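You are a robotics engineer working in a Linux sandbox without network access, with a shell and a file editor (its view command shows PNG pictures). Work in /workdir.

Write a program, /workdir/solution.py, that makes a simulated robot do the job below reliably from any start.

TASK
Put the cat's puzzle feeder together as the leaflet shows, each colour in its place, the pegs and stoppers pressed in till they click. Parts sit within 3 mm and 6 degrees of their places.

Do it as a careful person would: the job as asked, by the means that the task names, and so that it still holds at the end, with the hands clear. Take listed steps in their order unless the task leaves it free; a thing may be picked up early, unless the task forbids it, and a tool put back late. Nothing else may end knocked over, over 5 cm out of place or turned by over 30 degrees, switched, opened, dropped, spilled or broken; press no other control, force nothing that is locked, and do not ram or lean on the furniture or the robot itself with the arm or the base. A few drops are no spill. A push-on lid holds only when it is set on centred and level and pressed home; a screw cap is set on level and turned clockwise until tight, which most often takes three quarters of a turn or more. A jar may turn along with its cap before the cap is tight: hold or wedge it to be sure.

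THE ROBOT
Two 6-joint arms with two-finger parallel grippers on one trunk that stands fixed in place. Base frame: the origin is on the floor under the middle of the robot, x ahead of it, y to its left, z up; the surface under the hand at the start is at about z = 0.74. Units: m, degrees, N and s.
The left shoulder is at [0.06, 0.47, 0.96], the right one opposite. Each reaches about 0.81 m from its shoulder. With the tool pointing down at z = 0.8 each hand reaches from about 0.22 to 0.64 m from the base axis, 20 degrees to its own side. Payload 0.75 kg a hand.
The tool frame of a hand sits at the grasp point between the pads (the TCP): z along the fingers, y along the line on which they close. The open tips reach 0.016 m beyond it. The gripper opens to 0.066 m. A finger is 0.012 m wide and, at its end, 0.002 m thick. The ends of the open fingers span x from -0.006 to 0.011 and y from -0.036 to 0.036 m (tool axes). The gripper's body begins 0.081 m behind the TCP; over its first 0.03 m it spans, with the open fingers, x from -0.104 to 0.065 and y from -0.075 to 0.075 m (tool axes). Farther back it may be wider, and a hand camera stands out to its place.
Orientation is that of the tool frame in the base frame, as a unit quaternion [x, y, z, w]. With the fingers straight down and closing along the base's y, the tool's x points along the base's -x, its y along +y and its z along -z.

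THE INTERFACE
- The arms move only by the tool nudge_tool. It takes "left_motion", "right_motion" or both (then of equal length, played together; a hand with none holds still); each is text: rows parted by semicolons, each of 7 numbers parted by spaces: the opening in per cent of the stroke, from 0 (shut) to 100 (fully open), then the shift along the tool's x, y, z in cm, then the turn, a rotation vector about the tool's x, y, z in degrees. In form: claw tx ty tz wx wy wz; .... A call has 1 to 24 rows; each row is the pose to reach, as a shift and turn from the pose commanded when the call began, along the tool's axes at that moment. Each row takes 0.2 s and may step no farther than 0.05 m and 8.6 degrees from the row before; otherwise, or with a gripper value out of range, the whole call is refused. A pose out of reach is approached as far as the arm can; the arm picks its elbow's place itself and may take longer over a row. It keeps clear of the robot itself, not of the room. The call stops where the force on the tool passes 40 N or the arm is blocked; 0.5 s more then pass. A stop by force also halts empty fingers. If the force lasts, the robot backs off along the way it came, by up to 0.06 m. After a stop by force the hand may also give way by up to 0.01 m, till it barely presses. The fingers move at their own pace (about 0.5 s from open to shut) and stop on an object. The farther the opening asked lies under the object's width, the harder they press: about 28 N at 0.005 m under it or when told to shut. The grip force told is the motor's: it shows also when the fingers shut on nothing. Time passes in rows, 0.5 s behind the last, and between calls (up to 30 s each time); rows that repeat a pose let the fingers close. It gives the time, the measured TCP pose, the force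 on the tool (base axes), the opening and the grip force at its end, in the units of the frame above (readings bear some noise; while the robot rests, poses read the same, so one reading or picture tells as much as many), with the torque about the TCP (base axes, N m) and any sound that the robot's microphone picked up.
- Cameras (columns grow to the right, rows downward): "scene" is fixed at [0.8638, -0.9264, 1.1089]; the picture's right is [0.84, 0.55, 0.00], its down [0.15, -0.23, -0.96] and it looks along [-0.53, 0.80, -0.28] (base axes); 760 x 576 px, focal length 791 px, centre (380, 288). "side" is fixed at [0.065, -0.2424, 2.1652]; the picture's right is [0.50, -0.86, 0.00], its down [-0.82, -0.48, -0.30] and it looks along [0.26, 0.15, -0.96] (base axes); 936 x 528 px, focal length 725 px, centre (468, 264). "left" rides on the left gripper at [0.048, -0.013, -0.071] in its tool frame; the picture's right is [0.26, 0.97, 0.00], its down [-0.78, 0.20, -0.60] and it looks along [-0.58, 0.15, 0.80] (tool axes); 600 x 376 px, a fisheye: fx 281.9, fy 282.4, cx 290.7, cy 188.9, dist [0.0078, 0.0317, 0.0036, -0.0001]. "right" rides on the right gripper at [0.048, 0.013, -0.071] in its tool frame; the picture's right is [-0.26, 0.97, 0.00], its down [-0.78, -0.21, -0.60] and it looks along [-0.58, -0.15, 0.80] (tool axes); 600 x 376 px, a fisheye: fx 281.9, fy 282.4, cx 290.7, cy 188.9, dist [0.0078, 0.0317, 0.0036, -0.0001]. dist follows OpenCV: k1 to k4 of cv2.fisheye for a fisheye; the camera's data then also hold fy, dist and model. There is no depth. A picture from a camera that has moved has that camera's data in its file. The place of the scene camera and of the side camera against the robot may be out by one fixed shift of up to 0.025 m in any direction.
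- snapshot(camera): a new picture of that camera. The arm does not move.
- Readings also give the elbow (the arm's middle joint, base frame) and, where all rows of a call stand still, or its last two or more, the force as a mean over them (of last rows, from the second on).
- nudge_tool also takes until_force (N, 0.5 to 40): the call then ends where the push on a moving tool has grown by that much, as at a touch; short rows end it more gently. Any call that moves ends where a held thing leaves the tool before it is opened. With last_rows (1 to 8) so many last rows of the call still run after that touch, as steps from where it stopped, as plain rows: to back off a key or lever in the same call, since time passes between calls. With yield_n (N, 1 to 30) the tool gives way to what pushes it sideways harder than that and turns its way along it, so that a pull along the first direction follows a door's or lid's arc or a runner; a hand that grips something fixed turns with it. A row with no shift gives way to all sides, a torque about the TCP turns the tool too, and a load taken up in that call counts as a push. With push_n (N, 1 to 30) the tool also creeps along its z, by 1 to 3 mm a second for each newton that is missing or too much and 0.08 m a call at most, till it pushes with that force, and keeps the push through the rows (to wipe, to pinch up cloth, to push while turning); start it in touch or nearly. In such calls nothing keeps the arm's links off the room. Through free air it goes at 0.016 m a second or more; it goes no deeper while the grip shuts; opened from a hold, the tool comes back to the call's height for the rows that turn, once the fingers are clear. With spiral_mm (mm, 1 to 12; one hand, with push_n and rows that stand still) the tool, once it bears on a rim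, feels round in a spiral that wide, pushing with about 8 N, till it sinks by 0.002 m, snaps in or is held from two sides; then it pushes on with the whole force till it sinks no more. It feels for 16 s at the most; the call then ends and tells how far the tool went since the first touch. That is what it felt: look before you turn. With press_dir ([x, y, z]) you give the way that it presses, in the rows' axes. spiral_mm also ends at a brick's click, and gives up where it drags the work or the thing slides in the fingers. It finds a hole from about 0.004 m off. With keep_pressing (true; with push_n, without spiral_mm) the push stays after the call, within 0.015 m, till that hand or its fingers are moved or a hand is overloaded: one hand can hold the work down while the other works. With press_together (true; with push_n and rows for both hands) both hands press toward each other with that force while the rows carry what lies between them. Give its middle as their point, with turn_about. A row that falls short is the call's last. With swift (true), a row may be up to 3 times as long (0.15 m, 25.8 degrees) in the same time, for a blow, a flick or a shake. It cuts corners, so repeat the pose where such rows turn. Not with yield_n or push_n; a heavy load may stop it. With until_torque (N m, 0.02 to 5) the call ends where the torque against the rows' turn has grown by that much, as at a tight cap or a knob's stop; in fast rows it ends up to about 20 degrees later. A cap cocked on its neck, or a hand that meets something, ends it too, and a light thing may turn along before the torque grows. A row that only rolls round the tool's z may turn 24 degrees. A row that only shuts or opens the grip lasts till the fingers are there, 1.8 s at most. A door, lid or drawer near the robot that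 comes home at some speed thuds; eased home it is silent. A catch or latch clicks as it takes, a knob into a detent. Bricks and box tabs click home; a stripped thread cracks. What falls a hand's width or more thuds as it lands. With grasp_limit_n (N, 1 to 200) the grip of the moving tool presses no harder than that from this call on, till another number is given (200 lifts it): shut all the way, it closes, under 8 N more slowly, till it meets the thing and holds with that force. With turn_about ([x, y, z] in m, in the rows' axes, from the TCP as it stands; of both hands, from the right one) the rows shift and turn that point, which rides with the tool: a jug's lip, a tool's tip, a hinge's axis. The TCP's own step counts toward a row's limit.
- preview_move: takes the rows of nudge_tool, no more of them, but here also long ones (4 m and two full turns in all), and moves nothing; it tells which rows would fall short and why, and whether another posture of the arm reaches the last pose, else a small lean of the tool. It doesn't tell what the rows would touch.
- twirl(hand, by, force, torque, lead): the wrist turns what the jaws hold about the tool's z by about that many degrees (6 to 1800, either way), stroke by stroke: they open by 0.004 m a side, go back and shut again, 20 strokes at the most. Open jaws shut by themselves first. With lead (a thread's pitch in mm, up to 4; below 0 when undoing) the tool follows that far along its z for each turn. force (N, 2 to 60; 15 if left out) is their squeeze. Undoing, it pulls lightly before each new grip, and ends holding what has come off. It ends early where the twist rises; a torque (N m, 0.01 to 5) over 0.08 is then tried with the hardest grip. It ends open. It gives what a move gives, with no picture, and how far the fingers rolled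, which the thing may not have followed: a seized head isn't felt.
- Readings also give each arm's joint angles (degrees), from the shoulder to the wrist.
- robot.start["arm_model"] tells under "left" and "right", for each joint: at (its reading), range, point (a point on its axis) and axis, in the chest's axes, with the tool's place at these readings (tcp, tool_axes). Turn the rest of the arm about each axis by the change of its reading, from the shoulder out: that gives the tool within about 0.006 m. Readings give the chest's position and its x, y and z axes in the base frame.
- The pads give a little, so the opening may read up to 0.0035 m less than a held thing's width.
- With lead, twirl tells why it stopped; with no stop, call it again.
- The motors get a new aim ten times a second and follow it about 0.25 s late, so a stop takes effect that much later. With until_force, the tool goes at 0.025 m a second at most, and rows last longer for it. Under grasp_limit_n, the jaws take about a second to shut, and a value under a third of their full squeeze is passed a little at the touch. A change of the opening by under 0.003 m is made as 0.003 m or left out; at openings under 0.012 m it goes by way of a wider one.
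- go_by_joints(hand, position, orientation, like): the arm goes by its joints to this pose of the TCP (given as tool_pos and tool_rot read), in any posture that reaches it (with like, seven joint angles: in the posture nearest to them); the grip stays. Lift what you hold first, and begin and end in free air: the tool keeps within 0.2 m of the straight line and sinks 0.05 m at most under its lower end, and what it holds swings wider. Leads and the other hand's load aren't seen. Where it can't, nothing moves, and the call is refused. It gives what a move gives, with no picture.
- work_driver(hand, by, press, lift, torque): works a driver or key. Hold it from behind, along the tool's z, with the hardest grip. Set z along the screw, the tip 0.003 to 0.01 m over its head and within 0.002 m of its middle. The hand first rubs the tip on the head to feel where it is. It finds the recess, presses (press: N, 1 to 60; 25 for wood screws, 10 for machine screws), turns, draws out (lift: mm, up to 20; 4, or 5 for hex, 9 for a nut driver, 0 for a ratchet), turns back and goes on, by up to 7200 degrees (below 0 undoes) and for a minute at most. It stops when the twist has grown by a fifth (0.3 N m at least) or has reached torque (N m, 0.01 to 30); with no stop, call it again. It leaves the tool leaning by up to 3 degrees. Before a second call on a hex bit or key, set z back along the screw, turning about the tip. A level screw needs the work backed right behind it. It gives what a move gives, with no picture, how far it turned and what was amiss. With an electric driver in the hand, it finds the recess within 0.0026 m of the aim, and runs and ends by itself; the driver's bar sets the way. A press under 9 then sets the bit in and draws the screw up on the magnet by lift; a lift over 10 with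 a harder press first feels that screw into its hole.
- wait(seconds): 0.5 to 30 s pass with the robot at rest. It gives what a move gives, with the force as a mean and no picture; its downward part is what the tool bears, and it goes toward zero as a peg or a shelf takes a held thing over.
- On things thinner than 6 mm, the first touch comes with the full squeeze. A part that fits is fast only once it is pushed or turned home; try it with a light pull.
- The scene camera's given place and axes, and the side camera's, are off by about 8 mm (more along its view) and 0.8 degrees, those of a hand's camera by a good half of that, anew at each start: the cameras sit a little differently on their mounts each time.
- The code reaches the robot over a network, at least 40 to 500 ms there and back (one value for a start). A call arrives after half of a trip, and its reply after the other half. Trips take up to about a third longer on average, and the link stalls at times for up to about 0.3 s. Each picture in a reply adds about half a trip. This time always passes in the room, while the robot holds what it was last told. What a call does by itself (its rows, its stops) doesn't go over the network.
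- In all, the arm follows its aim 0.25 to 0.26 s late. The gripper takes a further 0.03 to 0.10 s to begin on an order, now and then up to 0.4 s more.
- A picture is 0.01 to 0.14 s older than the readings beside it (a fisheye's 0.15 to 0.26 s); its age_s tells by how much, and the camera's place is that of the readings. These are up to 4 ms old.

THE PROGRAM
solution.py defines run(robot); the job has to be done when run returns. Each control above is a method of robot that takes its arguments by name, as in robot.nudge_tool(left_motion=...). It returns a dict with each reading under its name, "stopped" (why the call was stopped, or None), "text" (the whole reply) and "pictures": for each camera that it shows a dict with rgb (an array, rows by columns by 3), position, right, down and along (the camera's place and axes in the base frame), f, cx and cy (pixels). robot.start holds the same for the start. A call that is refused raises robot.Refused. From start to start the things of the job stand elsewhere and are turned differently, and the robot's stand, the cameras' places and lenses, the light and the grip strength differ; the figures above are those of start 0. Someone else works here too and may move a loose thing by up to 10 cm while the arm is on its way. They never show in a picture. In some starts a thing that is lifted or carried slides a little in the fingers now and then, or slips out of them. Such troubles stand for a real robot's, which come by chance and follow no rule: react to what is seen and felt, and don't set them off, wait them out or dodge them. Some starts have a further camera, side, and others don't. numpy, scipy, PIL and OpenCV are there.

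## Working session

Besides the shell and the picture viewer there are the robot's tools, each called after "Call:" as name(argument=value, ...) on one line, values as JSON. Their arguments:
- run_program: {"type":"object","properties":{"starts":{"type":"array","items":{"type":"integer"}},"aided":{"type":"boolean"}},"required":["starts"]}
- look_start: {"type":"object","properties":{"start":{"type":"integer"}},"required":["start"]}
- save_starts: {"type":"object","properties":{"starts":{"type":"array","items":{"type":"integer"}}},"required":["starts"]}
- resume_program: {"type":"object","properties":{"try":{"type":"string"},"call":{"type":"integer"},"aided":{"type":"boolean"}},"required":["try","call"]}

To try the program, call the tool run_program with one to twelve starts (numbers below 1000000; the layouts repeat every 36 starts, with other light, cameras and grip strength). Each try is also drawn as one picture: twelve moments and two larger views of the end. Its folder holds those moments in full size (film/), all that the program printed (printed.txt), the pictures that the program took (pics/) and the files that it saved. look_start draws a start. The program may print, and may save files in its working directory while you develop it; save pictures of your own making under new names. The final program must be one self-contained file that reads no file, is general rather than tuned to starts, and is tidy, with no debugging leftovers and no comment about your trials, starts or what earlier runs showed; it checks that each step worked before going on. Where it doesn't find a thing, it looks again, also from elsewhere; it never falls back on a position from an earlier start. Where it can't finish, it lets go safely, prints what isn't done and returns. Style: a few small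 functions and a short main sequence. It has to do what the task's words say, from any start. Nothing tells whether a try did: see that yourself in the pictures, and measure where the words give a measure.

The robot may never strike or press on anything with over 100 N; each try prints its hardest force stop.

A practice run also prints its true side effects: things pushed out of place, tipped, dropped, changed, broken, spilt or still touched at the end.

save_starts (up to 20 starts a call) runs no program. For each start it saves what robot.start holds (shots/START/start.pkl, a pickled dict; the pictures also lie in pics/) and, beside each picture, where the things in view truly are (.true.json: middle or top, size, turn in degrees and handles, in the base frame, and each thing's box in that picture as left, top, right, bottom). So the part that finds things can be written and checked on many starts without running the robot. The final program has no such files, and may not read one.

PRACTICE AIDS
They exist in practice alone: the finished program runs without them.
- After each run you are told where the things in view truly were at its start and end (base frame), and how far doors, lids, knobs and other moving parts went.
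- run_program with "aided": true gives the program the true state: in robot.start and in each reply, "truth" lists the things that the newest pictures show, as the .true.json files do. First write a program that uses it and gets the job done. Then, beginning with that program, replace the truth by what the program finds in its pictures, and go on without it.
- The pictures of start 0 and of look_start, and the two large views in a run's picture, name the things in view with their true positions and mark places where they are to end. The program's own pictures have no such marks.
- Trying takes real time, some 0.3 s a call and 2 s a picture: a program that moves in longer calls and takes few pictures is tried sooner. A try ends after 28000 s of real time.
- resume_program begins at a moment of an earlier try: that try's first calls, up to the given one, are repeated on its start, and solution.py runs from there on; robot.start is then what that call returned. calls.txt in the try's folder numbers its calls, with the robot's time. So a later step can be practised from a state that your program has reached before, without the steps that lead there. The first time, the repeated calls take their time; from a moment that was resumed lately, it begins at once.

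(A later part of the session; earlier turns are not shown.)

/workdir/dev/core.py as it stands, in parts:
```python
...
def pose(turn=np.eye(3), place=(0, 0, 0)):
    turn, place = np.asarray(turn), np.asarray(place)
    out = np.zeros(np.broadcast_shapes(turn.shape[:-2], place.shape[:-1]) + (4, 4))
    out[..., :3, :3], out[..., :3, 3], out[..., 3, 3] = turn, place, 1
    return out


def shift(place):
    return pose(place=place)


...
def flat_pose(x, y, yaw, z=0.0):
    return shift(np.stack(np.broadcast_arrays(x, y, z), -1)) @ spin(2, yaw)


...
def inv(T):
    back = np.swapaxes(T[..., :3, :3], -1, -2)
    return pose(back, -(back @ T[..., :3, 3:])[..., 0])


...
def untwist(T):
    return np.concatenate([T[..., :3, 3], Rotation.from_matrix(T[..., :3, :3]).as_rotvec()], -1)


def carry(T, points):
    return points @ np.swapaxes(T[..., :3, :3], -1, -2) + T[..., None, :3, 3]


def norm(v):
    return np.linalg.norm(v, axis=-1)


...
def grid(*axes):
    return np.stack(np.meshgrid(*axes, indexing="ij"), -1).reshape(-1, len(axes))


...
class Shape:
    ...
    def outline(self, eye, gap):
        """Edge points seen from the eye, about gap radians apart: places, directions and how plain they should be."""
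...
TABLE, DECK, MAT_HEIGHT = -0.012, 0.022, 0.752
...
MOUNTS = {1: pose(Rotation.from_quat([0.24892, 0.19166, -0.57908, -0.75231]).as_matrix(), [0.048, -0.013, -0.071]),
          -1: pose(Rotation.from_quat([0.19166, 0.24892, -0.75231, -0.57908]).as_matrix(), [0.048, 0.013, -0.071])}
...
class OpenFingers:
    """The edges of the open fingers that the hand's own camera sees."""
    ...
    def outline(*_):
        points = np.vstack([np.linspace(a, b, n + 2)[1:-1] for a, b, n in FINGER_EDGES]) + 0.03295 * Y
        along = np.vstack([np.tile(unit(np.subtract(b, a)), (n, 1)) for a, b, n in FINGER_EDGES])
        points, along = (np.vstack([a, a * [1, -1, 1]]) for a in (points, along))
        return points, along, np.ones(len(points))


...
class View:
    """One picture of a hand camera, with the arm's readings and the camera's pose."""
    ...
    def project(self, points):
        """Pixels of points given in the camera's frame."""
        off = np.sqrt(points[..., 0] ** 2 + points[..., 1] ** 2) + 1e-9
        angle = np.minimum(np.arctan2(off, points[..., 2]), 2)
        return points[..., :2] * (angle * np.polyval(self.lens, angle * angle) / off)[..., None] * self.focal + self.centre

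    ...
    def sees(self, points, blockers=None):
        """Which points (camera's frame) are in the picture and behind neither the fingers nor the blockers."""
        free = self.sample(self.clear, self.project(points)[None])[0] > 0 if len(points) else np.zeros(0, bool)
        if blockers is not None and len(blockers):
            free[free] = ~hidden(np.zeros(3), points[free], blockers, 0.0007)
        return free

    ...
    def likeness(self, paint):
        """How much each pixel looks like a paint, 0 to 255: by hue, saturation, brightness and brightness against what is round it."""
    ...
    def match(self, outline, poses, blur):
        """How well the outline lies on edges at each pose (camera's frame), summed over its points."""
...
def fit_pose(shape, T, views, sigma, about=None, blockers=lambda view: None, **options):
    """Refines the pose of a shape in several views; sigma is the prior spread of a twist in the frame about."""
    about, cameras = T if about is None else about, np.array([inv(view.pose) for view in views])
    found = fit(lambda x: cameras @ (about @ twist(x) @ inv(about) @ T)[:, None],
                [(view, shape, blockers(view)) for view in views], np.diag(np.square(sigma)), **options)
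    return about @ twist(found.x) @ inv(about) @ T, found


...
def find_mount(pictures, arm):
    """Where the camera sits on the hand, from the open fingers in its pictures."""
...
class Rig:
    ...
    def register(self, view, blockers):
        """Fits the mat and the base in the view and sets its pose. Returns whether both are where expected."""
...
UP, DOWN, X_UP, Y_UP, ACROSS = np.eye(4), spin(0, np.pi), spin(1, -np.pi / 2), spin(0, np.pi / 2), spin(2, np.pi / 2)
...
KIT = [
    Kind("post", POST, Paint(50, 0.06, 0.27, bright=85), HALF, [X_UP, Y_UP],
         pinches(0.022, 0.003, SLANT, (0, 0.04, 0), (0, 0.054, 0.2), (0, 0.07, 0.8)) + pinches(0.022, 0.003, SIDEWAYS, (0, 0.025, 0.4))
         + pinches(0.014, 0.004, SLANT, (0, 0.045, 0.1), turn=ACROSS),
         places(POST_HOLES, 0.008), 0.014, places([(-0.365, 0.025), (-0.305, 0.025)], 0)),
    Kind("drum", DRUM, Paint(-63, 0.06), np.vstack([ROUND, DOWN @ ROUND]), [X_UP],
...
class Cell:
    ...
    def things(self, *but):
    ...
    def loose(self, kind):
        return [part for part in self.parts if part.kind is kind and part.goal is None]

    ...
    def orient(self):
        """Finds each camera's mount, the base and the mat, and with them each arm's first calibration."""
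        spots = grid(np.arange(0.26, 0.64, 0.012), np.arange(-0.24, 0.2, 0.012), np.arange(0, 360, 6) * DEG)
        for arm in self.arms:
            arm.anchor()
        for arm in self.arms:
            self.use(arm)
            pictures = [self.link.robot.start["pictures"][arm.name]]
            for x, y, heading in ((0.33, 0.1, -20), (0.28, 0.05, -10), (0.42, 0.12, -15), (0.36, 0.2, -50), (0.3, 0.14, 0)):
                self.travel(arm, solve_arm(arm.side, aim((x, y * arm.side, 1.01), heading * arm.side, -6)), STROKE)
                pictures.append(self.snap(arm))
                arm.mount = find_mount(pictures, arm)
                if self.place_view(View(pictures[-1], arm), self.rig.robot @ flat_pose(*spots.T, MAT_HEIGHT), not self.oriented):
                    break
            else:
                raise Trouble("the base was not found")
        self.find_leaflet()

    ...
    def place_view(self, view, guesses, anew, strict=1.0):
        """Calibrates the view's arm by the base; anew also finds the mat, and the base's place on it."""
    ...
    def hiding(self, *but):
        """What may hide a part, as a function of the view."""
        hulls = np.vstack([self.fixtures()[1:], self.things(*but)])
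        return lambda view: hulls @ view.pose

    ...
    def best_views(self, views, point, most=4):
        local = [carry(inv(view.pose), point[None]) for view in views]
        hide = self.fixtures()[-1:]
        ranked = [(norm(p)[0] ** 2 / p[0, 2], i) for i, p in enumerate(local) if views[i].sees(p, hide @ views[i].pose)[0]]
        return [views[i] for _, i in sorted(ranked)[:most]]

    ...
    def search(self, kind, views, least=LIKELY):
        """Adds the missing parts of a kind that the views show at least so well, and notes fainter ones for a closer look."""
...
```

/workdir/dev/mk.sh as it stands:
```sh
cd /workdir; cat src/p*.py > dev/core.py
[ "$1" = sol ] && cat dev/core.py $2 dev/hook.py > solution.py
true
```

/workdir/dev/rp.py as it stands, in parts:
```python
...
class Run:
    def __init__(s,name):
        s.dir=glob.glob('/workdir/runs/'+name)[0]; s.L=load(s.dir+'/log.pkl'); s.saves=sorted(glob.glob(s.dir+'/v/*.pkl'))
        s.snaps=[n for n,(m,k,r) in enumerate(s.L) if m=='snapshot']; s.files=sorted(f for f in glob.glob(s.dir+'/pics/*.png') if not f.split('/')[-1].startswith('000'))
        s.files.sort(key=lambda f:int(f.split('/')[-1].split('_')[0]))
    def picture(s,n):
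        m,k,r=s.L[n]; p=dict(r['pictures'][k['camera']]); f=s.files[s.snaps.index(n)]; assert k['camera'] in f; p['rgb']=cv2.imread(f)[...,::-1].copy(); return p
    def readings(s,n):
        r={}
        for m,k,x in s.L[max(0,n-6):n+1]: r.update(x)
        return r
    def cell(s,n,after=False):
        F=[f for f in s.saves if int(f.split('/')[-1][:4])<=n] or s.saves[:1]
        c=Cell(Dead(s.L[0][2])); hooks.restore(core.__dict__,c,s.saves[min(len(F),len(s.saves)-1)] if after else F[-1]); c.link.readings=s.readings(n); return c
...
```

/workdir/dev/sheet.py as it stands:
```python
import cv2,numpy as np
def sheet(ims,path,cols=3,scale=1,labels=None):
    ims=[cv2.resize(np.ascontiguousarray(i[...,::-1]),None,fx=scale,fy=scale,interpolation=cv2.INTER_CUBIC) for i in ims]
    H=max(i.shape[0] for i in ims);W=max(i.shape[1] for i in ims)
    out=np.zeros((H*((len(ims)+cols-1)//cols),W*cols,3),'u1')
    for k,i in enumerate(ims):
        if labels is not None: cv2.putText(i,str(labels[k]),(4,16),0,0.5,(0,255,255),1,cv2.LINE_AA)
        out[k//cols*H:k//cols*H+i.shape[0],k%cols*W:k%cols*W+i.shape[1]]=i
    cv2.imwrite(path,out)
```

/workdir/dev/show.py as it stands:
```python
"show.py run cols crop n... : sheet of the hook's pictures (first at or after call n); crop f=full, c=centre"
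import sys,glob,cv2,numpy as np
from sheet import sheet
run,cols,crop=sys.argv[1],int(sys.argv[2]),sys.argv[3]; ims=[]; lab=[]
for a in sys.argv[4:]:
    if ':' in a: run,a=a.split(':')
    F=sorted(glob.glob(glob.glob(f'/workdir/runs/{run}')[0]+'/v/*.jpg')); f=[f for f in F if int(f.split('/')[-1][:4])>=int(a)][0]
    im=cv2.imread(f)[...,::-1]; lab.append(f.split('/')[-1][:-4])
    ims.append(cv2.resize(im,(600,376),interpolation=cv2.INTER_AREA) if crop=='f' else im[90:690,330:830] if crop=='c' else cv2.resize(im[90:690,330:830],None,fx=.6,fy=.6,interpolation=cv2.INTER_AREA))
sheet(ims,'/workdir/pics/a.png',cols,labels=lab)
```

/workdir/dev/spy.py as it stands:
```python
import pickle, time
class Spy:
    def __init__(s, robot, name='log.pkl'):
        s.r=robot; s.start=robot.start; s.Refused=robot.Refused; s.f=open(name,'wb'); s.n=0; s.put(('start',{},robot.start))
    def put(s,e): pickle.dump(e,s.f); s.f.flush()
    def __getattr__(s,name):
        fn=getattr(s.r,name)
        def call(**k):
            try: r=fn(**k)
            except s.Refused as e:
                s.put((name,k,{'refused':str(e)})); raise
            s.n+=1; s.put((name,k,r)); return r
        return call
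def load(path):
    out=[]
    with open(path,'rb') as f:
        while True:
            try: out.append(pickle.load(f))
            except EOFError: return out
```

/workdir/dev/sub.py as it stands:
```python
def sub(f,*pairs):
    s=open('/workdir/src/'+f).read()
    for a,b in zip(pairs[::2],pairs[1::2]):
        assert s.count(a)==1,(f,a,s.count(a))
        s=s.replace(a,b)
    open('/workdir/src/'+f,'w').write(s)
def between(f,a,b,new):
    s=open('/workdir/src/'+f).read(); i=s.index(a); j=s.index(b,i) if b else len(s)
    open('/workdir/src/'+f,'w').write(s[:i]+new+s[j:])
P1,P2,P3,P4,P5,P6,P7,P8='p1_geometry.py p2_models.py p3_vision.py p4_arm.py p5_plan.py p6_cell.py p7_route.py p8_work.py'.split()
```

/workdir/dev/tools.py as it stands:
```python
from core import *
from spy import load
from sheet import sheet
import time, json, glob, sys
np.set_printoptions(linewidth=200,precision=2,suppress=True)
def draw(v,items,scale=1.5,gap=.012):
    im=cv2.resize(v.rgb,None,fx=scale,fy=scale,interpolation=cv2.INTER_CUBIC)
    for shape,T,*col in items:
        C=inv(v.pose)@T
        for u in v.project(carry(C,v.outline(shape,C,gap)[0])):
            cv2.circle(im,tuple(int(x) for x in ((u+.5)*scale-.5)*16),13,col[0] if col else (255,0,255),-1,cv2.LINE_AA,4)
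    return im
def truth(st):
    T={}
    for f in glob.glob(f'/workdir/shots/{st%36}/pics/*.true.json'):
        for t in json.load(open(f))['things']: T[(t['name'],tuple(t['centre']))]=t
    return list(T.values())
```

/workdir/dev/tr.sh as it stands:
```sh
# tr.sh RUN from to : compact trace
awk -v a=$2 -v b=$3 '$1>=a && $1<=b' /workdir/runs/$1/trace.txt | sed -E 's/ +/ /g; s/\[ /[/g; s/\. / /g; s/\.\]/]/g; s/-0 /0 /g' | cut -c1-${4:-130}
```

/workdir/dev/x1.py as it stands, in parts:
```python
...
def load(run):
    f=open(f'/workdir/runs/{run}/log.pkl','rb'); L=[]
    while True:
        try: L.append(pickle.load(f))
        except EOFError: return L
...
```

```bash
cd /workdir/dev; sh tr.sh 022_start395 0 190 120 | head -100
```

```text
 12 look [140 314] [191 328] base moved [-2.4 0.1 -0.1]
 14 look [101 273] [134 283] base moved [-0.9 -0.3 0 ]
 35 survey 14 po74 po72 fe81 fe77 fe75 dr73 re83 ye85 bl60 ta88 ta87 ta73 sh85 sh71 sh68 we77 we69 st69 st57 missing ['w
 40 survey 16 po74 po72 fe81 fe77 fe75 dr73 re83 ye85 bl60 ta88 ta87 ta73 sh85 sh71 sh68 we77 we69 st69 st57 we82 missin
 45 recheck 0.64 [4.7 3.9]
 51 recheck 0.61 [1 2.4]
 51 ===== post [-135 60 8]
 51 plan post [-364.5 25.4 42.3] up [0 0 1] left w22 o38 lean -45 c0.0 doubt 0.0 (False,)
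 53 recheck 0.64 [2.8 1.1]
 58 closed w21.4 miss [-0.3 2.7 0.9 -0.9 0 0 ]
 60 grip 24/169 w21.4 [0.3 -0.2 0.4 -0.8 0 -0.6] slid 0.19 reg 74/103
 60 place GOAL [-15.2 135.1 8 ] cost 1.4 rest 0.0 lean -45 q [47 64 40 -44 49 -115]
 63 grip 56/170 w21.4 [0 0 0.1 -0.3 -0.3 -0.4] slid 0.01 reg 107/131
 65 at [-0.4 -1 5.9] [-0.1 -0.1 0.2] F [-9 10 4]
 66 grip 63/169 w21.4 [-0.3 0 -0.2 0 -0.3 0 ] slid 0.03 reg 102/128
 68 at [-0.1 -0.7 0.6] [-0.3 0.2 0.1] F [-13 15 3]
 70 at [2.2 1.5 0.1] [0.6 -0.3 -0.4] F [3 -5 6]
 72 at [-0.4 -1.1 5.6] [-0.3 0.3 0 ] F [8 -9 -5]
 73 grip 52/169 w21.4 [-0.2 0.1 -0.2 0.4 -0.5 0.5] slid 0.05 reg 91/123
 75 at [-0.7 -1.1 0.5] [-0.2 0.2 0.2] F [16 -17 -5]
 77 at [1.1 1.4 0.2] [0.5 -0.2 -0.3] F [-8 7 7]
 79 at [-0.7 -1.3 5.8] [-0.6 0 0.3] F [1 -1 -6]
 80 grip 40/167 w21.1 [0.1 0 0 0.2 0.3 0.2] slid 0.11 reg 107/129
 82 at [-1.7 -1.9 0.7] [-0.4 -0.1 0 ] F [17 -17 -6]
 84 at [-0.1 1.2 0.4] [0.6 -0.4 0.2] F [-12 13 6]
 86 at [-0.7 -0.4 6.4] [-0.2 -0.1 0.2] F [2 -1 -6]
 87 grip 42/167 w21.1 [0 0 0.1 0.1 -0.2 0 ] slid 0.13 reg 108/133
 89 at [-2.1 -0.8 1.5] [-0.1 0 0.4] F [16 -17 -5]
 91 at [0.2 0.6 0 ] [0.5 -0.2 -0.2] F [-11 12 7]
 91 seek
 92 TEXT the left tool went since the first touch: [-0.0033, 0.0, -0.0034]
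 94 at [1.5 -1.4 -2.9] [1.2 -0.8 -0.5] F [6 -7 -1]
 96 at [-0.6 -0.8 7.5] [-0.2 0.1 -0.1] F [-12 12 2]
 97 grip 36/164 w20.8 [-0.2 0.1 -0.3 0.5 -0.2 0.5] slid 0.07 reg 96/124
 99 at [-0.3 -1.5 0.8] [-0.4 0 -0.1] F [12 -16 -4]
 101 at [0.4 0.8 -2.7] [0.3 -0.3 0.3] F [-7 8 4]
 103 at [0.1 -1.4 7.9] [-0.4 0 0.2] F [1 -1 -6]
 104 grip 28/165 w20.8 [0.3 0 0.2 0 0.4 -0.1] slid 0.18 reg 101/121
 106 at [-0.6 -1.1 0.5] [-0.2 0 -0.1] F [-1 2 4]
 108 at [1.1 1.8 -3.1] [0.2 -0.2 0 ] F [-1 1 5]
 110 at [1.8 3.7 -3 ] [1 -0.3 -0.3] F [2 -2 9]
 112 at [1.1 2.7 -3.8] [0.8 0.3 -0.7] F [4 -4 10]
 114 at [1.5 1.2 -4.2] [0.4 0 -0.4] F [4 -4 15]
 116 at [0.4 -1.1 7.6] [-0.3 0 0 ] F [4 -6 -6]
 117 grip 38/162 w20.8 [-0.2 0.1 -0.2 0.2 0 0.2] slid 0.06 reg 104/124
 119 at [0.5 -1.2 0.6] [-0.3 0.1 0.2] F [2 -2 4]
 121 at [0.7 -0.2 -3.6] [-0.1 0 0.1] F [-8 8 6]
 123 at [1.3 3.4 -3.9] [0.8 -0.3 0 ] F [-1 2 9]
 125 at [0.8 2.5 -4.3] [0.6 0.2 -0.4] F [0 -1 8]
 127 at [0.7 2 -4.3] [0.6 0.1 -0.2] F [-4 4 14]
 129 at [-0.4 -0.4 7.8] [-0.1 0.1 0.2] F [9 -10 -6]
 130 grip 22/159 w20.8 [0.2 0 0.2 -0.1 0.6 0 ] slid 0.20 reg 106/127
 132 at [0.7 -1.2 1.3] [-0.3 0 0 ] F [-8 8 2]
 134 at [0.9 -0.1 -4.1] [0.1 -0.1 0 ] F [-7 8 5]
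 136 at [1.8 3.3 -4.1] [0.8 -0.2 -0.5] F [-4 3 8]
 138 at [1.5 1.7 -4.6] [0.6 0.2 -0.7] F [5 -3 10]
 140 at [1.5 1.8 -4.6] [0.6 -0.1 -0.4] F [3 -5 14]
 140 TROUBLE the post won't go in
 140 recover
 142 grip 27/162 w20.8 [0.1 0 0.1 -0.2 0 -0.1] slid 0.09 reg 112/143
 142 place rack [-365 25 0] cost 0.5 rest 3.9 lean -45 q [-8 42 87 45 71 57]
 145 grip 31/165 w20.8 [0 -0.1 0.1 -0.3 -0.1 -0.3] slid 0.12 reg 83/110
 147 at [-1.5 -0.1 8.7] [0 0.4 0 ] F [-2 0 2]
 148 grip 22/163 w20.8 [0.1 0 0 0.1 0 0.1] slid 0.17 reg 71/101
 150 at [-1.9 0.3 3 ] [0.2 0.6 -0.2] F [0 0 3]
 152 at [-1.4 1.6 -4.3] [0.4 0.4 0 ] F [1 -1 5]
 154 at [0.2 3.1 -4.9] [0.7 -0.6 0.3] F [-6 0 13]
 156 at [0.2 2.8 -5 ] [0.5 -0.6 0.2] F [3 1 12]
 158 at [-0.2 2.5 -5.3] [0.5 -0.4 0.3] F [1 1 16]
 160 at [-2.1 1.7 9.8] [0.5 0.8 -0.1] F [5 2 -6]
 161 grip 23/164 w20.8 [-0.2 0 -0.2 -0.1 -0.5 -0.1] slid 0.14 reg 71/103
 163 at [-1.5 0.5 2.5] [0.1 0.2 -0.2] F [-1 -1 3]
 165 at [-0.6 0.5 -4.8] [0.1 0 0.1] F [-6 0 5]
 167 at [1.4 3.6 -5.3] [0.6 -0.6 0.1] F [-10 0 12]
 169 at [1.4 3.4 -5.4] [0.6 -0.6 0.1] F [5 1 10]
 171 at [1 3.2 -5.5] [0.5 -0.4 0.1] F [6 1 14]
 173 at [-1 0.6 9 ] [0.2 0.5 -0.1] F [11 2 -5]
 174 grip 21/165 w20.8 [0.3 0 0.2 -0.1 0.4 0 ] slid 0.11 reg 72/102
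 176 at [-1.4 0.4 3 ] [0.3 0.3 -0.3] F [2 0 3]
 178 at [-1.1 0.8 -5.2] [0.3 0.3 0 ] F [1 0 5]
 180 at [0.4 3.5 -5.5] [0.6 -0.5 0.4] F [-9 0 12]
 182 at [0.5 3.5 -5.5] [0.6 -0.5 0.4] F [4 1 11]
 184 at [0.1 3.1 -5.7] [0.5 -0.4 0.3] F [-3 0 15]
 186 at [-1.2 0.8 8.7] [0.5 0.2 -0.4] F [7 0 -5]
 187 grip 25/163 w20.8 [0 0 0 0 0.1 0 ] slid 0.10 reg 70/100
 189 at [-0.4 0.4 3 ] [0.3 0.2 0 ] F [1 0 4]
```

```bash
cd /workdir/dev; export OMP_NUM_THREADS=1 OPENBLAS_NUM_THREADS=1; python show.py 022_start395 2 f 53 60 66 145; python - <<'E'
import pickle,glob,numpy as np
from tools import *
np.set_printoptions(linewidth=200,precision=1,suppress=True)
for r in sorted(glob.glob('/workdir/runs/02[012]_*')):
    d=pickle.load(open(sorted(glob.glob(r+'/v/*.pkl'))[0],'rb'))
    print(r[-12:],*[untwist(inv(MOUNTS[s])@a['mount'])*np.repeat([1e3,57.3],3) for s,a in zip((-1,1),d['arms'])])
E
```

```text
020_start306 [-4.4  2.6 -2.3  0.  -0.  -0.1] [-4.4 -1.3  1.4  0.   0.3  0.3]
020_start307 [ 2.7  2.5 -5.9 -0.1  0.1  0.7] [ 2.3 -0.  -4.7  0.   0.1  0.4]
020_start309 [ 4.3  5.9 -4.  -0.3  0.3 -0.4] [-1.7  5.1  4.  -0.1 -0.2  0. ]
020_start311 [-2.3 -5.7  1.8  0.1  0.2  0.3] [ 5.4  4.6  8.6 -0.1  0.5 -0.2]
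020_start313 [ 2.1 -0.5 -2.4 -0.1  0.1 -0.2] [ 0.7  1.  -4.  -0.1  0.3 -0. ]
020_start314 [ -2.5   1.8 -10.1  -0.1   0.3   0.2] [-1.3 -1.8 -2.1 -0.  -0.1  0.2]
020_start315 [-2.9 -0.3 -4.3 -0.2 -0.2  0.3] [ 0.9 -1.8 -6.1  0.1  0.2  0.1]
020_start317 [-1.   0.1 -6.9 -0.1 -0.2 -0. ] [ 1.2 -3.8  2.1 -0.1 -0.1  0.5]
020_start319 [-4.1  3.5  6.1  0.   0.1  0. ] [-0.1  1.6  3.  -0.3  0.3  0.3]
020_start338 [-1.1  5.2 -8.5 -0.2  0.4 -0.1] [-2.9 -0.9  2.2  0.1  0.4  0.1]
021_start325 [-0.   3.2 -1.  -0.2  0.2 -0.2] [-2.8 -3.9  2.6 -0.1  0.  -0.2]
021_start329 [ 0.1  5.7 -4.  -0.5  0.2 -0.2] [-1.3  1.4 -2.8  0.1 -0.1  0.5]
021_start339 [  2.9   1.2 -10.7  -0.3   0.3  -0.3] [-3.5 -2.1  2.9 -0.1  0.1  0. ]
021_start344 [ 1.9  1.9 -7.5  0.2  0.1  0.3] [-0.1  0.4 -3.8  0.6  0.1 -0.3]
021_start348 [-0.4  1.9 10.8 -0.1 -0.  -0.6] [-4.5  1.   0.2 -0.1  0.1  0.2]
021_start352 [-1.2 -3.  -5.2  0.1 -0.4  0. ] [ 0.3 -5.5 -1.6 -0.  -0.  -0.1]
021_start356 [-2.2 -2.3 -5.4 -0.3 -0.  -0.1] [-1.6 -2.9  2.7 -0.1  0.1 -0.3]
021_start357 [-6.5  1.6  6.  -0.  -0.1 -0.3] [-1.2  1.2 -1.7  0.3  0.6  0.2]
021_start358 [ 0.2  3.9  2.5 -0.  -0.   0.2] [ 2.1 -0.9  8.3 -0.1  0.1  0.2]
021_start359 [ 0.3  3.9  7.4  0.3 -0.1  0.4] [ 0.8 -6.7  1.7  0.4  0.3  0.3]
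022_start360 [ 0.2  1.1  2.4 -0.1 -0.3  0.5] [  4.    1.2 -10.9   0.    0.2   0. ]
022_start362 [-2.3 -3.1  1.4  0.  -0.4  0.6] [-0.4  3.8 -1.7 -0.2  0.1  0.4]
022_start363 [ -0.6   0.5 -10.8  -0.1  -0.2  -0.4] [ 6.5  3.8 -7.9 -0.   0.3  0. ]
022_start368 [ 1.1  1.5 -2.  -0.   0.3 -0.1] [-0.7  2.3  9.8  0.   0.3 -0.1]
022_start374 [ 0.2  5.4 -2.7 -0.4 -0.3  0.2] [-2.7  0.6  8.7 -0.   0.2 -0.2]
022_start375 [ 1.3  0.3  6.1 -0.  -0.3  0.1] [ 0.1 -1.1  6.8 -0.3  0.1 -0.4]
022_start376 [-5.5  0.4 -2.8  0.2 -0.1 -0.1] [ 0.7  1.5 -9.5  0.2 -0.1  0. ]
022_start382 [-0.9 -0.6 -3.6 -0.6  0.2 -0.3] [-2.1  0.7 -2.7 -0.1  0.2  0.2]
022_start390 [ 1.1 -1.1  0.5 -0.4  0.4 -0.3] [-5.3 -0.4 -1.8 -0.1  0.3  0.4]
022_start395 [-3.8  1.6  8.1 -0.2 -0.  -0.6] [-2.5  4.1 -4.3  0.1  0.   0.1]
```

View /workdir/pics/a.png

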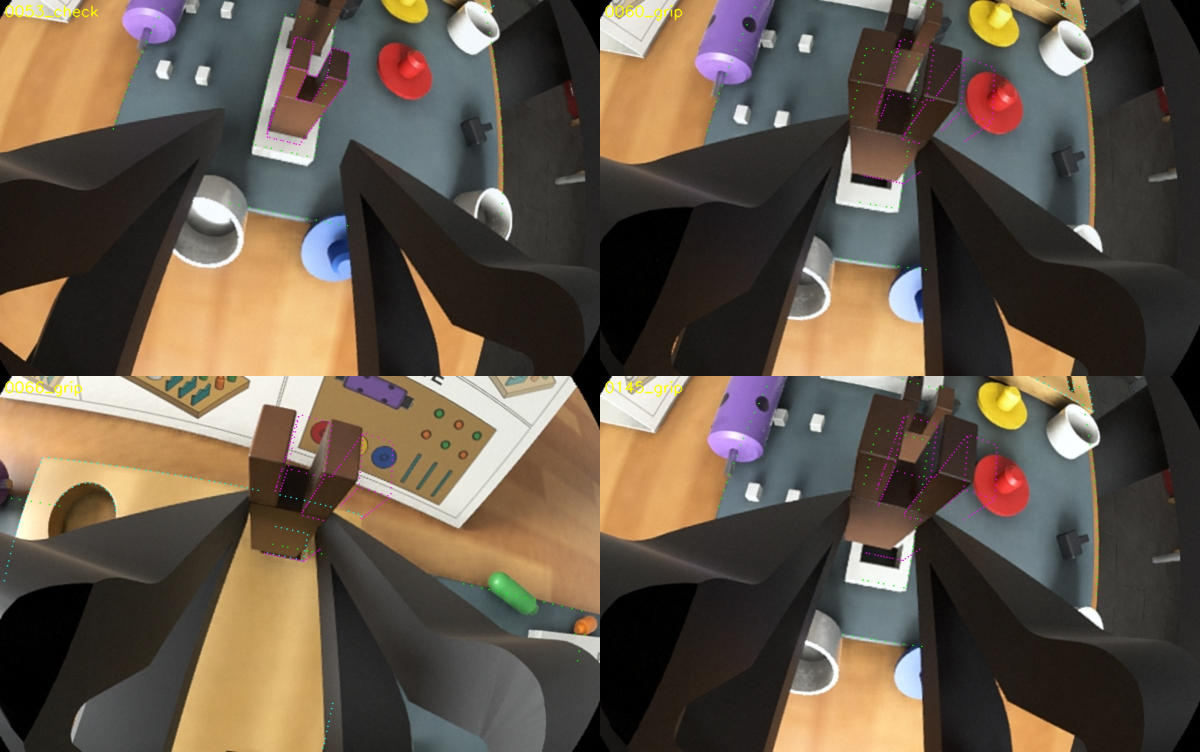

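```bash
cd /workdir/dev; export OMP_NUM_THREADS=1 OPENBLAS_NUM_THREADS=1; cat > d3.py <<'E'
from rp import *
from sheet import sheet
np.set_printoptions(linewidth=200,precision=1,suppress=True)
R=Run('022_start395'); c=R.cell(51); arm=c.arms[1]
import json
def startpic(R,name):
    p=dict(R.L[0][2]['pictures'][name]); p['rgb']=cv2.imread(glob.glob(R.dir+'/pics/000_%s.png'%name)[0])[...,::-1].copy(); return p
ns=[n for n in R.snaps if R.L[n][1]['camera']=='left'][:3]; print(ns)
pics=[startpic(R,'left')]+[R.picture(n) for n in ns]; ims=[]
for p in pics:
    v=View(p,arm,False); im=v.rgb.copy()
    for u in v.project(carry(inv(arm.mount),OpenFingers.outline()[0])): cv2.circle(im,tuple(int(x) for x in u*16),14,(255,0,255),-1,cv2.LINE_AA,4)
    ims.append(im)
sheet(ims,'/workdir/pics/a.png',2)
for k in range(6):
    views=[View(p,arm,False) for p in pics[:2]]
    for v in views: v.pose=np.eye(4)
    T,f=fit_pose(OpenFingers, inv(MOUNTS[1]), views, np.array([4, 4, 5, 4, 4, 4]) * 1e-3*(1,1,1,1.5,1.5,2)[k],blurs=(4, 4, 2.5, 2.5, 1.5, 1), reaches=(6, 4, 3, 2))
    print(untwist(inv(MOUNTS[1])@inv(T))*np.repeat([1e3,57.3],3),f.hits,f.counts)
E
python d3.py
```

```text
[10, 12, 14]
[-2.6  4.1 -4.3  0.1  0.   0.1] [67. 56.] [112. 112.]
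[ 2.9  0.6 14.4  0.1 -0.   0.1] [105. 105.] [108. 108.]
[ 2.9  0.6 14.4  0.1 -0.   0.1] [105. 105.] [108. 108.]
[ 2.9  0.6 14.4  0.1 -0.   0.1] [105. 105.] [108. 108.]
[ 2.9  0.6 14.4  0.1 -0.   0.1] [105. 105.] [108. 108.]
[ 2.9  0.6 14.4  0.1 -0.   0.1] [105. 105.] [108. 108.]
```

View /workdir/pics/a.png

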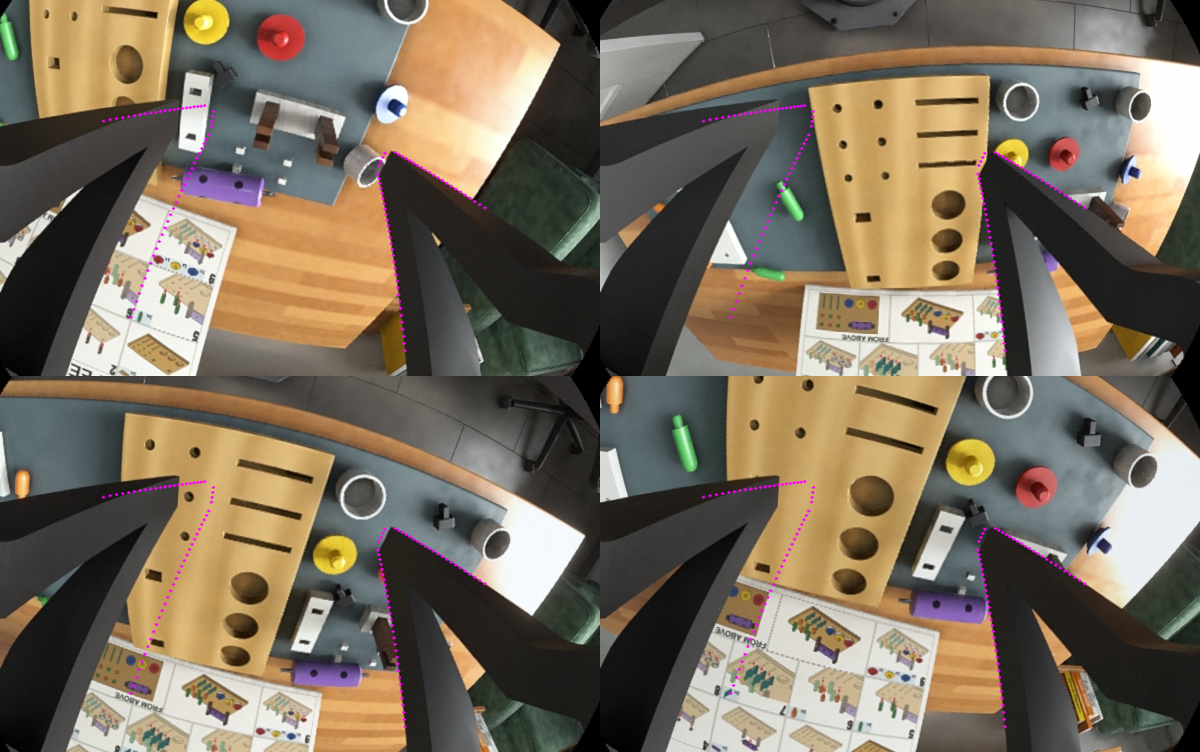

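```bash
cd /workdir/dev; export OMP_NUM_THREADS=1 OPENBLAS_NUM_THREADS=1; cat > e.py <<'E'
from sub import *
between(P3,'def find_mount(',None,'''def find_mount(pictures, arm):
    """Where the camera sits on the hand, from the open fingers in its pictures, and how well they match."""
    views = [View(picture, arm, False) for picture in pictures]
    for view in views:
        view.pose = np.eye(4)
    guesses = shift(grid(*[0.002 * np.arange(-n, n + 1) for n in (9, 9, 15)])) @ inv(MOUNTS[arm.side])
    score = sum(view.match(OpenFingers.outline(), guesses, 4) for view in views)
    T, found = max((fit_pose(OpenFingers, T, views, np.array([4, 4, 5, 4, 4, 4]) * 1e-3, blurs=(4, 2.5, 2.5, 1.5, 1), reaches=(6, 4, 3, 2))
                    for T in guesses[np.argsort(-score)[:4]]), key=lambda one: one[1].share)
    return inv(T), found.share


''')
E
python e.py; sh mk.sh; cat > d3.py <<'E'
from rp import *
np.set_printoptions(linewidth=200,precision=1,suppress=True)
def startpic(R,name):
    p=dict(R.L[0][2]['pictures'][name]); p['rgb']=cv2.imread(glob.glob(R.dir+'/pics/000_%s.png'%name)[0])[...,::-1].copy(); return p
S=[]
for r in sorted(glob.glob('/workdir/runs/0[12][01289]_*')):
    name=r.split('/')[-1]
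    if name[:3] not in sys.argv[1:]: continue
    R=Run(name); c=R.cell(0); c.link.readings=R.readings(0)
    for arm in c.arms:
        n=[n for n in R.snaps if R.L[n][1]['camera']==arm.name][0]; t=time.time()
        M,s=find_mount([startpic(R,arm.name),R.picture(n)],arm); d=untwist(inv(arm.mount)@M)*np.repeat([1e3,57.3],3); S.append(s)
        if s<.8 or abs(d[:3]).max()>.35 or abs(d[3:]).max()>.2: print(name,arm.name,'%.2f'%s,d,'%.1fs'%(time.time()-t),flush=True)
print(len(S),np.percentile(S,[0,5,25,50]).round(2))
E
(python d3.py 018 019 > o1.txt &  python d3.py 020 021 022 > o2.txt; wait); cat o1.txt o2.txt
```

```text
40 [0.9 0.9 0.9 1. ]
022_start395 left 0.95 [ 5.4 -3.5 18.7  0.  -0.  -0. ] 0.7s
60 [0.9 0.9 0.9 1. ]
```

```bash
cd /workdir/dev; sh tr.sh 022_start382 0 420 190 | grep -v "^ *[0-9]* at \[\| grip \| look " | cut -c1-190
```

```text
 35 survey 14 po70 po62 fe78 fe78 fe71 dr77 re79 ye87 bl71 ta93 ta86 ta74 sh82 sh69 sh69 we81 we76 we57 missing ['stopper'] hints 2
 39 survey 16 po70 po62 fe78 fe78 fe71 dr77 re79 ye87 bl71 ta93 ta86 ta74 sh82 sh69 sh69 we81 we76 we57 st62 missing ['stopper'] hints 2
 60 survey 26 po70 po62 fe78 fe78 fe71 dr77 re79 ye87 bl71 ta93 ta86 ta74 sh82 sh69 sh69 we81 we76 we57 st62 missing ['stopper'] hints 0
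 85 survey 38 po70 po62 fe78 fe78 fe71 dr77 re79 ye87 bl71 ta93 ta86 ta74 sh82 sh69 sh69 we81 we76 we57 st62 missing ['stopper'] hints 0
 89 recheck 0.69 [0.9 0.5]
 93 recheck 0.70 [1.6 3.5]
 97 recheck 0.64 [4.3 20.2]
 97 ===== post [-15 60 8]
 97 plan post [-364.4 24.6 42 ] up [0 0 1] left w22 o38 lean -40 c0.0 doubt 0.0 (False,)
 100 recheck 0.69 [0.9 1.4]
 105 closed w21.0 miss [-1.1 -0.1 0.1 0.1 -0.3 0.2]
 107 place GOAL [43.6 -55.2 8 ] cost 0.6 rest 0.0 lean -40 q [50 57 55 41 46 108]
 127 let_go w21.0
 130 recheck 0.78 [0.3 1.2]
 130 DONE post 33
 130 ===== post [-135 60 8]
 130 plan post [-305 25.1 42.5] up [0 0 1] left w14 o30 lean -40 c0.1 doubt 0.0 (False,)
 133 recheck 0.55 [0.7 4.4]
 138 closed w12.9 miss [1 0.5 0.3 0 0.1 -0.3]
 140 place spot [-40 -17.5 32.9] cost 1.2 rest 3.9 lean 50 q [71 52 74 -63 54 110]
 149 let_go w12.9
 152 recheck 0.71 [1.3 0.1]
 152 plan post [-39.3 -58.9 32.9] up [0 -1 0] right w14 o30 lean 50 c0.1 doubt 0.0 (False,)
 156 recheck 0.57 [0.1 0.1]
 161 closed w12.9 miss [0.9 0.2 0.5 -0.3 0 0.1]
 163 place GOAL [161.9 -75.9 8 ] cost 0.5 rest 0.0 lean -40 q [27 45 79 22 89 31]
 176 let_go w12.9
 179 recheck 0.62 [0.8 1 ]
 179 DONE post 49
 179 ===== drum [-75 60 72]
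 179 plan drum [-390.9 144.6 19.1] up [1 0 0.2] left w38 o54 lean 17 c0.0 doubt 0.0 (False,)
 182 recheck 0.79 [0.5 0.3]
 187 closed w36.4 miss [0.7 -0.2 0.6 -0.1 0.1 -0.3]
 189 place GOAL [102.8 -65.4 72 ] cost 2.4 rest 0.0 lean 42 q [64 59 48 -6 31 -40]
 202 let_go w36.4
 205 recheck 0.84 [1.1 0.4]
 205 DONE drum 26
 205 ===== stopper [-15 60 93]
 205 plan stopper [-173 132.2 6.8] up [1 0 -0] left w21 o37 lean 15 c0.0 doubt 0.0 (False,)
 207 recheck 0.68 [0.3 1.2]
 212 closed w21.0 miss [-0.2 -0.4 0.1 0 0 -0.2]
 214 place spot [-491 -70 -5.2] cost 0.6 rest 5.6 lean 15 q [14 24 125 -24 37 125]
 222 let_go w21.0
 225 recheck 0.42 [3.2 0 ]
 229 recheck 0.63 [3.5 0.1]
 229 plan stopper [-487.7 -67.3 -5.2] up [1 0 0] left w21 o37 lean 45 c0.0 doubt 0.0 (False,)
 232 recheck 0.77 [0.8 0.1]
 237 closed w21.0 miss [0.7 1.1 -0.1 -0.3 0.2 0.2]
 239 place GOAL [43.8 -55.2 93 ] cost 1.8 rest 0.0 lean -45 q [49 52 57 46 48 106]
 256 TEXT heard: snap
 259 let_go w21.0
 261 DONE stopper 56
 261 ===== stopper [-135 60 93]
 286 survey 12 fe78 fe78 fe71 re79 ye87 bl71 ta93 ta86 ta74 sh82 sh69 sh69 we81 we76 we68 missing ['stopper'] hints 1
 288 survey 13 fe78 fe78 fe71 re79 ye87 bl71 ta93 ta86 ta74 sh82 sh69 sh69 we81 we76 we68 missing ['stopper'] hints 0
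 309 survey 23 fe78 fe78 fe71 re79 ye87 bl71 ta93 ta86 ta74 sh82 sh69 sh69 we81 we76 we68 missing ['stopper'] hints 1
 311 survey 24 fe78 fe78 fe71 re79 ye87 bl71 ta93 ta86 ta74 sh82 sh69 sh69 we81 we76 we68 missing ['stopper'] hints 0
 336 survey 36 fe78 fe78 fe71 re79 ye87 bl71 ta93 ta86 ta74 sh82 sh69 sh69 we81 we76 we68 missing ['stopper'] hints 1
 338 survey 37 fe78 fe78 fe71 re79 ye87 bl71 ta93 ta86 ta74 sh82 sh69 sh69 we81 we76 we68 missing ['stopper'] hints 0
 338 TROUBLE no stopper was found
 338 recover
 363 survey 41 fe78 fe78 fe71 re79 ye87 bl71 ta93 ta86 ta74 sh82 sh69 sh69 we81 we76 we68 missing ['stopper'] hints 0
 384 survey 41 fe78 fe78 fe71 re79 ye87 bl71 ta93 ta86 ta74 sh82 sh69 sh69 we81 we76 we68 missing ['stopper'] hints 2
 388 survey 41 fe78 fe78 fe71 re79 ye87 bl71 ta93 ta86 ta74 sh82 sh69 sh69 we81 we76 we68 missing ['stopper'] hints 1
 413 survey 41 fe78 fe78 fe71 re79 ye87 bl71 ta93 ta86 ta74 sh82 sh69 sh69 we81 we76 we68 missing ['stopper'] hints 2
 417 survey 41 fe78 fe78 fe71 re79 ye87 bl71 ta93 ta86 ta74 sh82 sh69 sh69 we81 we76 we68 missing ['stopper'] hints 0
 417 TROUBLE no stopper was found
 417 recover
```

```bash
cd /workdir/dev; export OMP_NUM_THREADS=1 OPENBLAS_NUM_THREADS=1; cat > e.py <<'E'
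from sub import *
sub(P6,'''                arm.mount = find_mount(pictures, arm)
                if self.place_view(View(pictures[-1], arm), self.rig.robot @ flat_pose(*spots.T, MAT_HEIGHT), not self.oriented):
''','''                arm.mount, match = find_mount(pictures, arm)
                guesses = self.rig.robot @ flat_pose(*spots.T, MAT_HEIGHT)
                if match > 0.8 - 0.05 * len(pictures) and self.place_view(View(pictures[-1], arm), guesses, not self.oriented):
''')
E
python e.py; sh mk.sh; grep -n "find_mount" *.py | grep -v "^core" | cut -c1-150; grep "plan stopper\|survey" ../runs/018_start274/trace.txt | cut -c1-200; cat crop.py; cat tools.py | head -40
```

```text
d3.py:12:        M,s=find_mount([startpic(R,arm.name),R.picture(n)],arm); d=untwist(inv(arm.mount)@M)*np.repeat([1e3,57.3],3); S.append(s)
e.py:2:sub(P6,'''                arm.mount = find_mount(pictures, arm)
e.py:4:''','''                arm.mount, match = find_mount(pictures, arm)
u2.py:10:        a.mount,sh=find_mount([pics[5],pics[0]],a); out+=' mount %.2f'%sh
  35 survey 14 po79 po70 fe78 fe75 fe72 dr68 re78 ye83 bl78 ta89 ta88 ta72 sh81 sh79 sh71 we74 we71 we58 st57 missing ['stopper'] hints 1
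  37 survey 15 po79 po70 fe78 fe75 fe72 dr68 re78 ye83 bl78 ta89 ta88 ta72 sh81 sh79 sh71 we74 we71 we58 st57 missing ['stopper'] hints 0
  58 survey 25 po79 po70 fe78 fe75 fe72 dr68 re78 ye83 bl78 ta89 ta88 ta72 sh81 sh79 sh71 we74 we71 we58 st57 st60 missing [] hints 0
 170 plan stopper [-172.9  132.7    5.9] up [ 1.   0.  -0.1] left w21 o37 lean 26 c0.0 doubt 0.0 (False,)
 195 plan stopper [-483.2  -65.7   -5.2] up [ 1.  0. -0.] left w21 o37 lean 45 c0.0 doubt 0.0 (False,)
 232 plan stopper [-185.3   47.     6.8] up [1. 0. 0.] left w26 o42 lean 0 c0.8 > right w21 o37 lean -40 c0.0 doubt 0.0 (False,)
 373 survey 2 fe78 fe75 fe72 re78 ye83 bl78 sh81 sh79 sh71 we74 we71 we68 ta88 missing [] hints 0
"crop.py cols RUN:n ... : zoomed crops around the magenta overlay of the hook's pictures"
import sys,glob,cv2,numpy as np
from sheet import sheet
cols=int(sys.argv[1]); ims=[]; lab=[]
for a in sys.argv[2:]:
    if ':' in a: run,a=a.split(':')
    F=sorted(glob.glob(glob.glob(f'/workdir/runs/{run}')[0]+'/v/*.jpg')); f=[f for f in F if int(f.split('/')[-1][:4])>=int(a)][0]
    im=cv2.imread(f)[...,::-1].astype(int); m=(im[...,0]-im[...,1]>90)&(im[...,2]-im[...,1]>90)&(abs(im[...,0]-im[...,2])<25); ys,xs=np.nonzero(m)
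    cx,cy=(int(np.median(xs)),int(np.median(ys))) if len(xs) else (600,300); r=max(70,int(np.percentile(np.hypot(xs-cx,ys-cy),90)*1.7)) if len(xs) else 250
    c=cv2.getRectSubPix((255*(im/255)**.6).astype(np.uint8),(2*r,2*r),(cx,cy)); ims.append(cv2.resize(c,(260,260),interpolation=cv2.INTER_CUBIC)); lab.append(run[-3:]+' '+f.split('/')[-1][:-4])
sheet(ims,'/workdir/pics/a.png',cols,labels=lab)
from core import *
from spy import load
from sheet import sheet
import time, json, glob, sys
np.set_printoptions(linewidth=200,precision=2,suppress=True)
def draw(v,items,scale=1.5,gap=.012):
    im=cv2.resize(v.rgb,None,fx=scale,fy=scale,interpolation=cv2.INTER_CUBIC)
    for shape,T,*col in items:
        C=inv(v.pose)@T
        for u in v.project(carry(C,v.outline(shape,C,gap)[0])):
            cv2.circle(im,tuple(int(x) for x in ((u+.5)*scale-.5)*16),13,col[0] if col else (255,0,255),-1,cv2.LINE_AA,4)
    return im
def truth(st):
    T={}
    for f in glob.glob(f'/workdir/shots/{st%36}/pics/*.true.json'):
        for t in json.load(open(f))['things']: T[(t['name'],tuple(t['centre']))]=t
    return list(T.values())
```

```bash
cd /workdir/dev; export OMP_NUM_THREADS=1 OPENBLAS_NUM_THREADS=1; cat > d4.py <<'E'
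from rp import *
R=Run('022_start382'); c=R.cell(97); P=np.array([[-.1853,.047,.0068]]); out=[]
for n in [n for n in R.snaps if 8<n<420 and not 97<n<261]:
    v=R.view(c,n); p=carry(inv(v.pose),P)
    if v.sees(p)[0] and p[0,2]>.05:
        c.rig.register(v,c.things()); p=carry(inv(v.pose),P); u=v.project(p)[0]; r=int(.04/norm(p)[0]*282)
        out.append((norm(p)[0],n,cv2.resize(cv2.getRectSubPix(v.rgb,(2*r,2*r),tuple(u)),(200,200),interpolation=cv2.INTER_CUBIC),v.arm.name[0]))
out=sorted(out,key=lambda o:o[0])[:18]
sheet([o[2] for o in out],'/workdir/pics/a.png',6,labels=['%d%s %.0f'%(o[1],o[3],o[0]*1e3) for o in out])
E
python d4.py
```

```text
(no output)
```

View /workdir/pics/a.png

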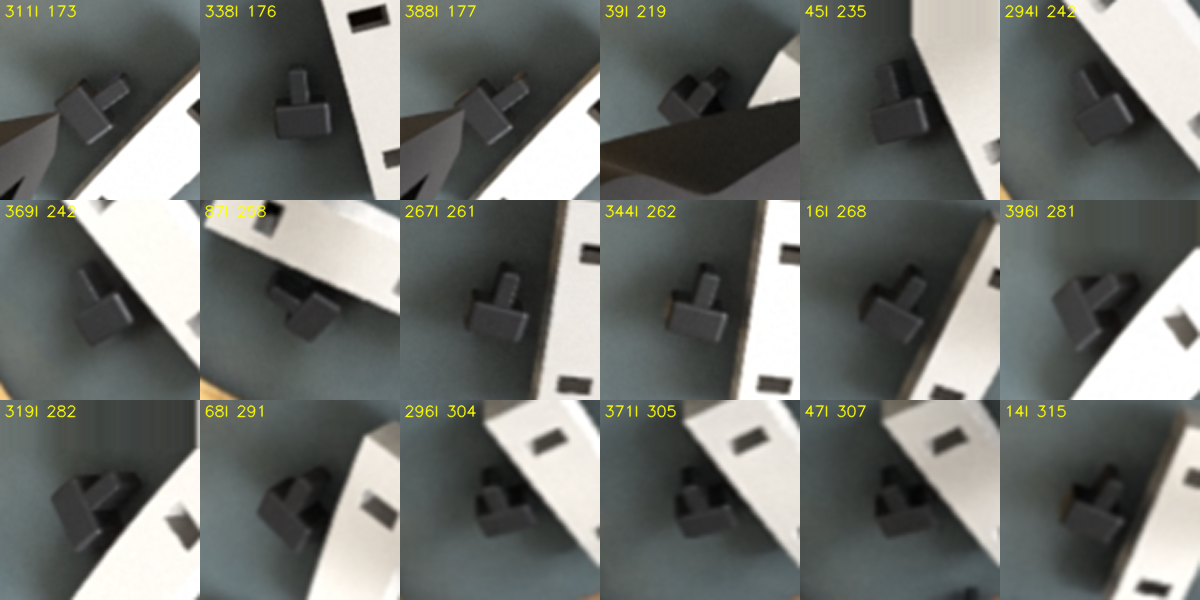

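```bash
cd /workdir/dev; export OMP_NUM_THREADS=1 OPENBLAS_NUM_THREADS=1; cat > d5.py <<'E'
from rp import *
R=Run('022_start382'); c=R.cell(261,True); P=np.array([-.1853,.047,.0068]); kind=KIT[2]; print([(p.kind.name[:2],p.goal is not None) for p in c.parts][:8],len(c.parts))
V={}
for n in [n for n in R.snaps if 261<n<=338]:
    v=R.view(c,n); c.rig.register(v,c.things()); V[v]=n
views=list(V); near=c.best_views(views,P); print([V[v] for v in near])
old=c.weigh
def weigh(kind,T,vs,*a,**k):
    p=old(kind,T,vs,*a,**k); 
    if norm(p.centre-P)<.03:
        T2,f=fit_pose(kind.shape,p.pose,vs,np.full(6,1e-5),blockers=c.hiding(),gap=.008)
        print('  weigh',(p.centre*1e3).round(),p.pose[2,:3].round(1),'%.2f'%p.score,f.hits,f.counts,[V[v] for v in vs]); W.append(p)
    return p
W=[]; c.weigh=weigh
c.search(kind,views,.35); print([(p.centre*1e3,p.score) for p in c.loose(kind)],c.hints)
W=W or [old(kind,shift(P)@X_UP,near)]
best=max(W,key=lambda p:p.score); ims=[]
for v in near:
    u=v.project(carry(inv(v.pose),P[None]))[0]; im=draw(v,[(kind.shape,best.pose)],3,.008); ims.append(cv2.getRectSubPix(im,(300,300),tuple(u*3)))
for v in near:
    u=v.project(carry(inv(v.pose),P[None]))[0]; ims.append(cv2.resize(cv2.getRectSubPix(np.dstack([v.likeness(kind.paint)]*3),(100,100),tuple(u)),(300,300)))
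sheet(ims,'/workdir/pics/a.png',4)
E
python d5.py
```

```text
[('fe', False), ('fe', False), ('fe', False), ('re', False), ('ye', False), ('bl', False), ('ta', False), ('ta', False)] 19
[338, 311, 267, 294]
  weigh [-196.   20.    4.] [0.1 0.9 0.4] 0.15 [12.   6.   3.6  9.9] [53.2 56.  35.9 22.7] [311, 338, 321, 296]
[] []
```

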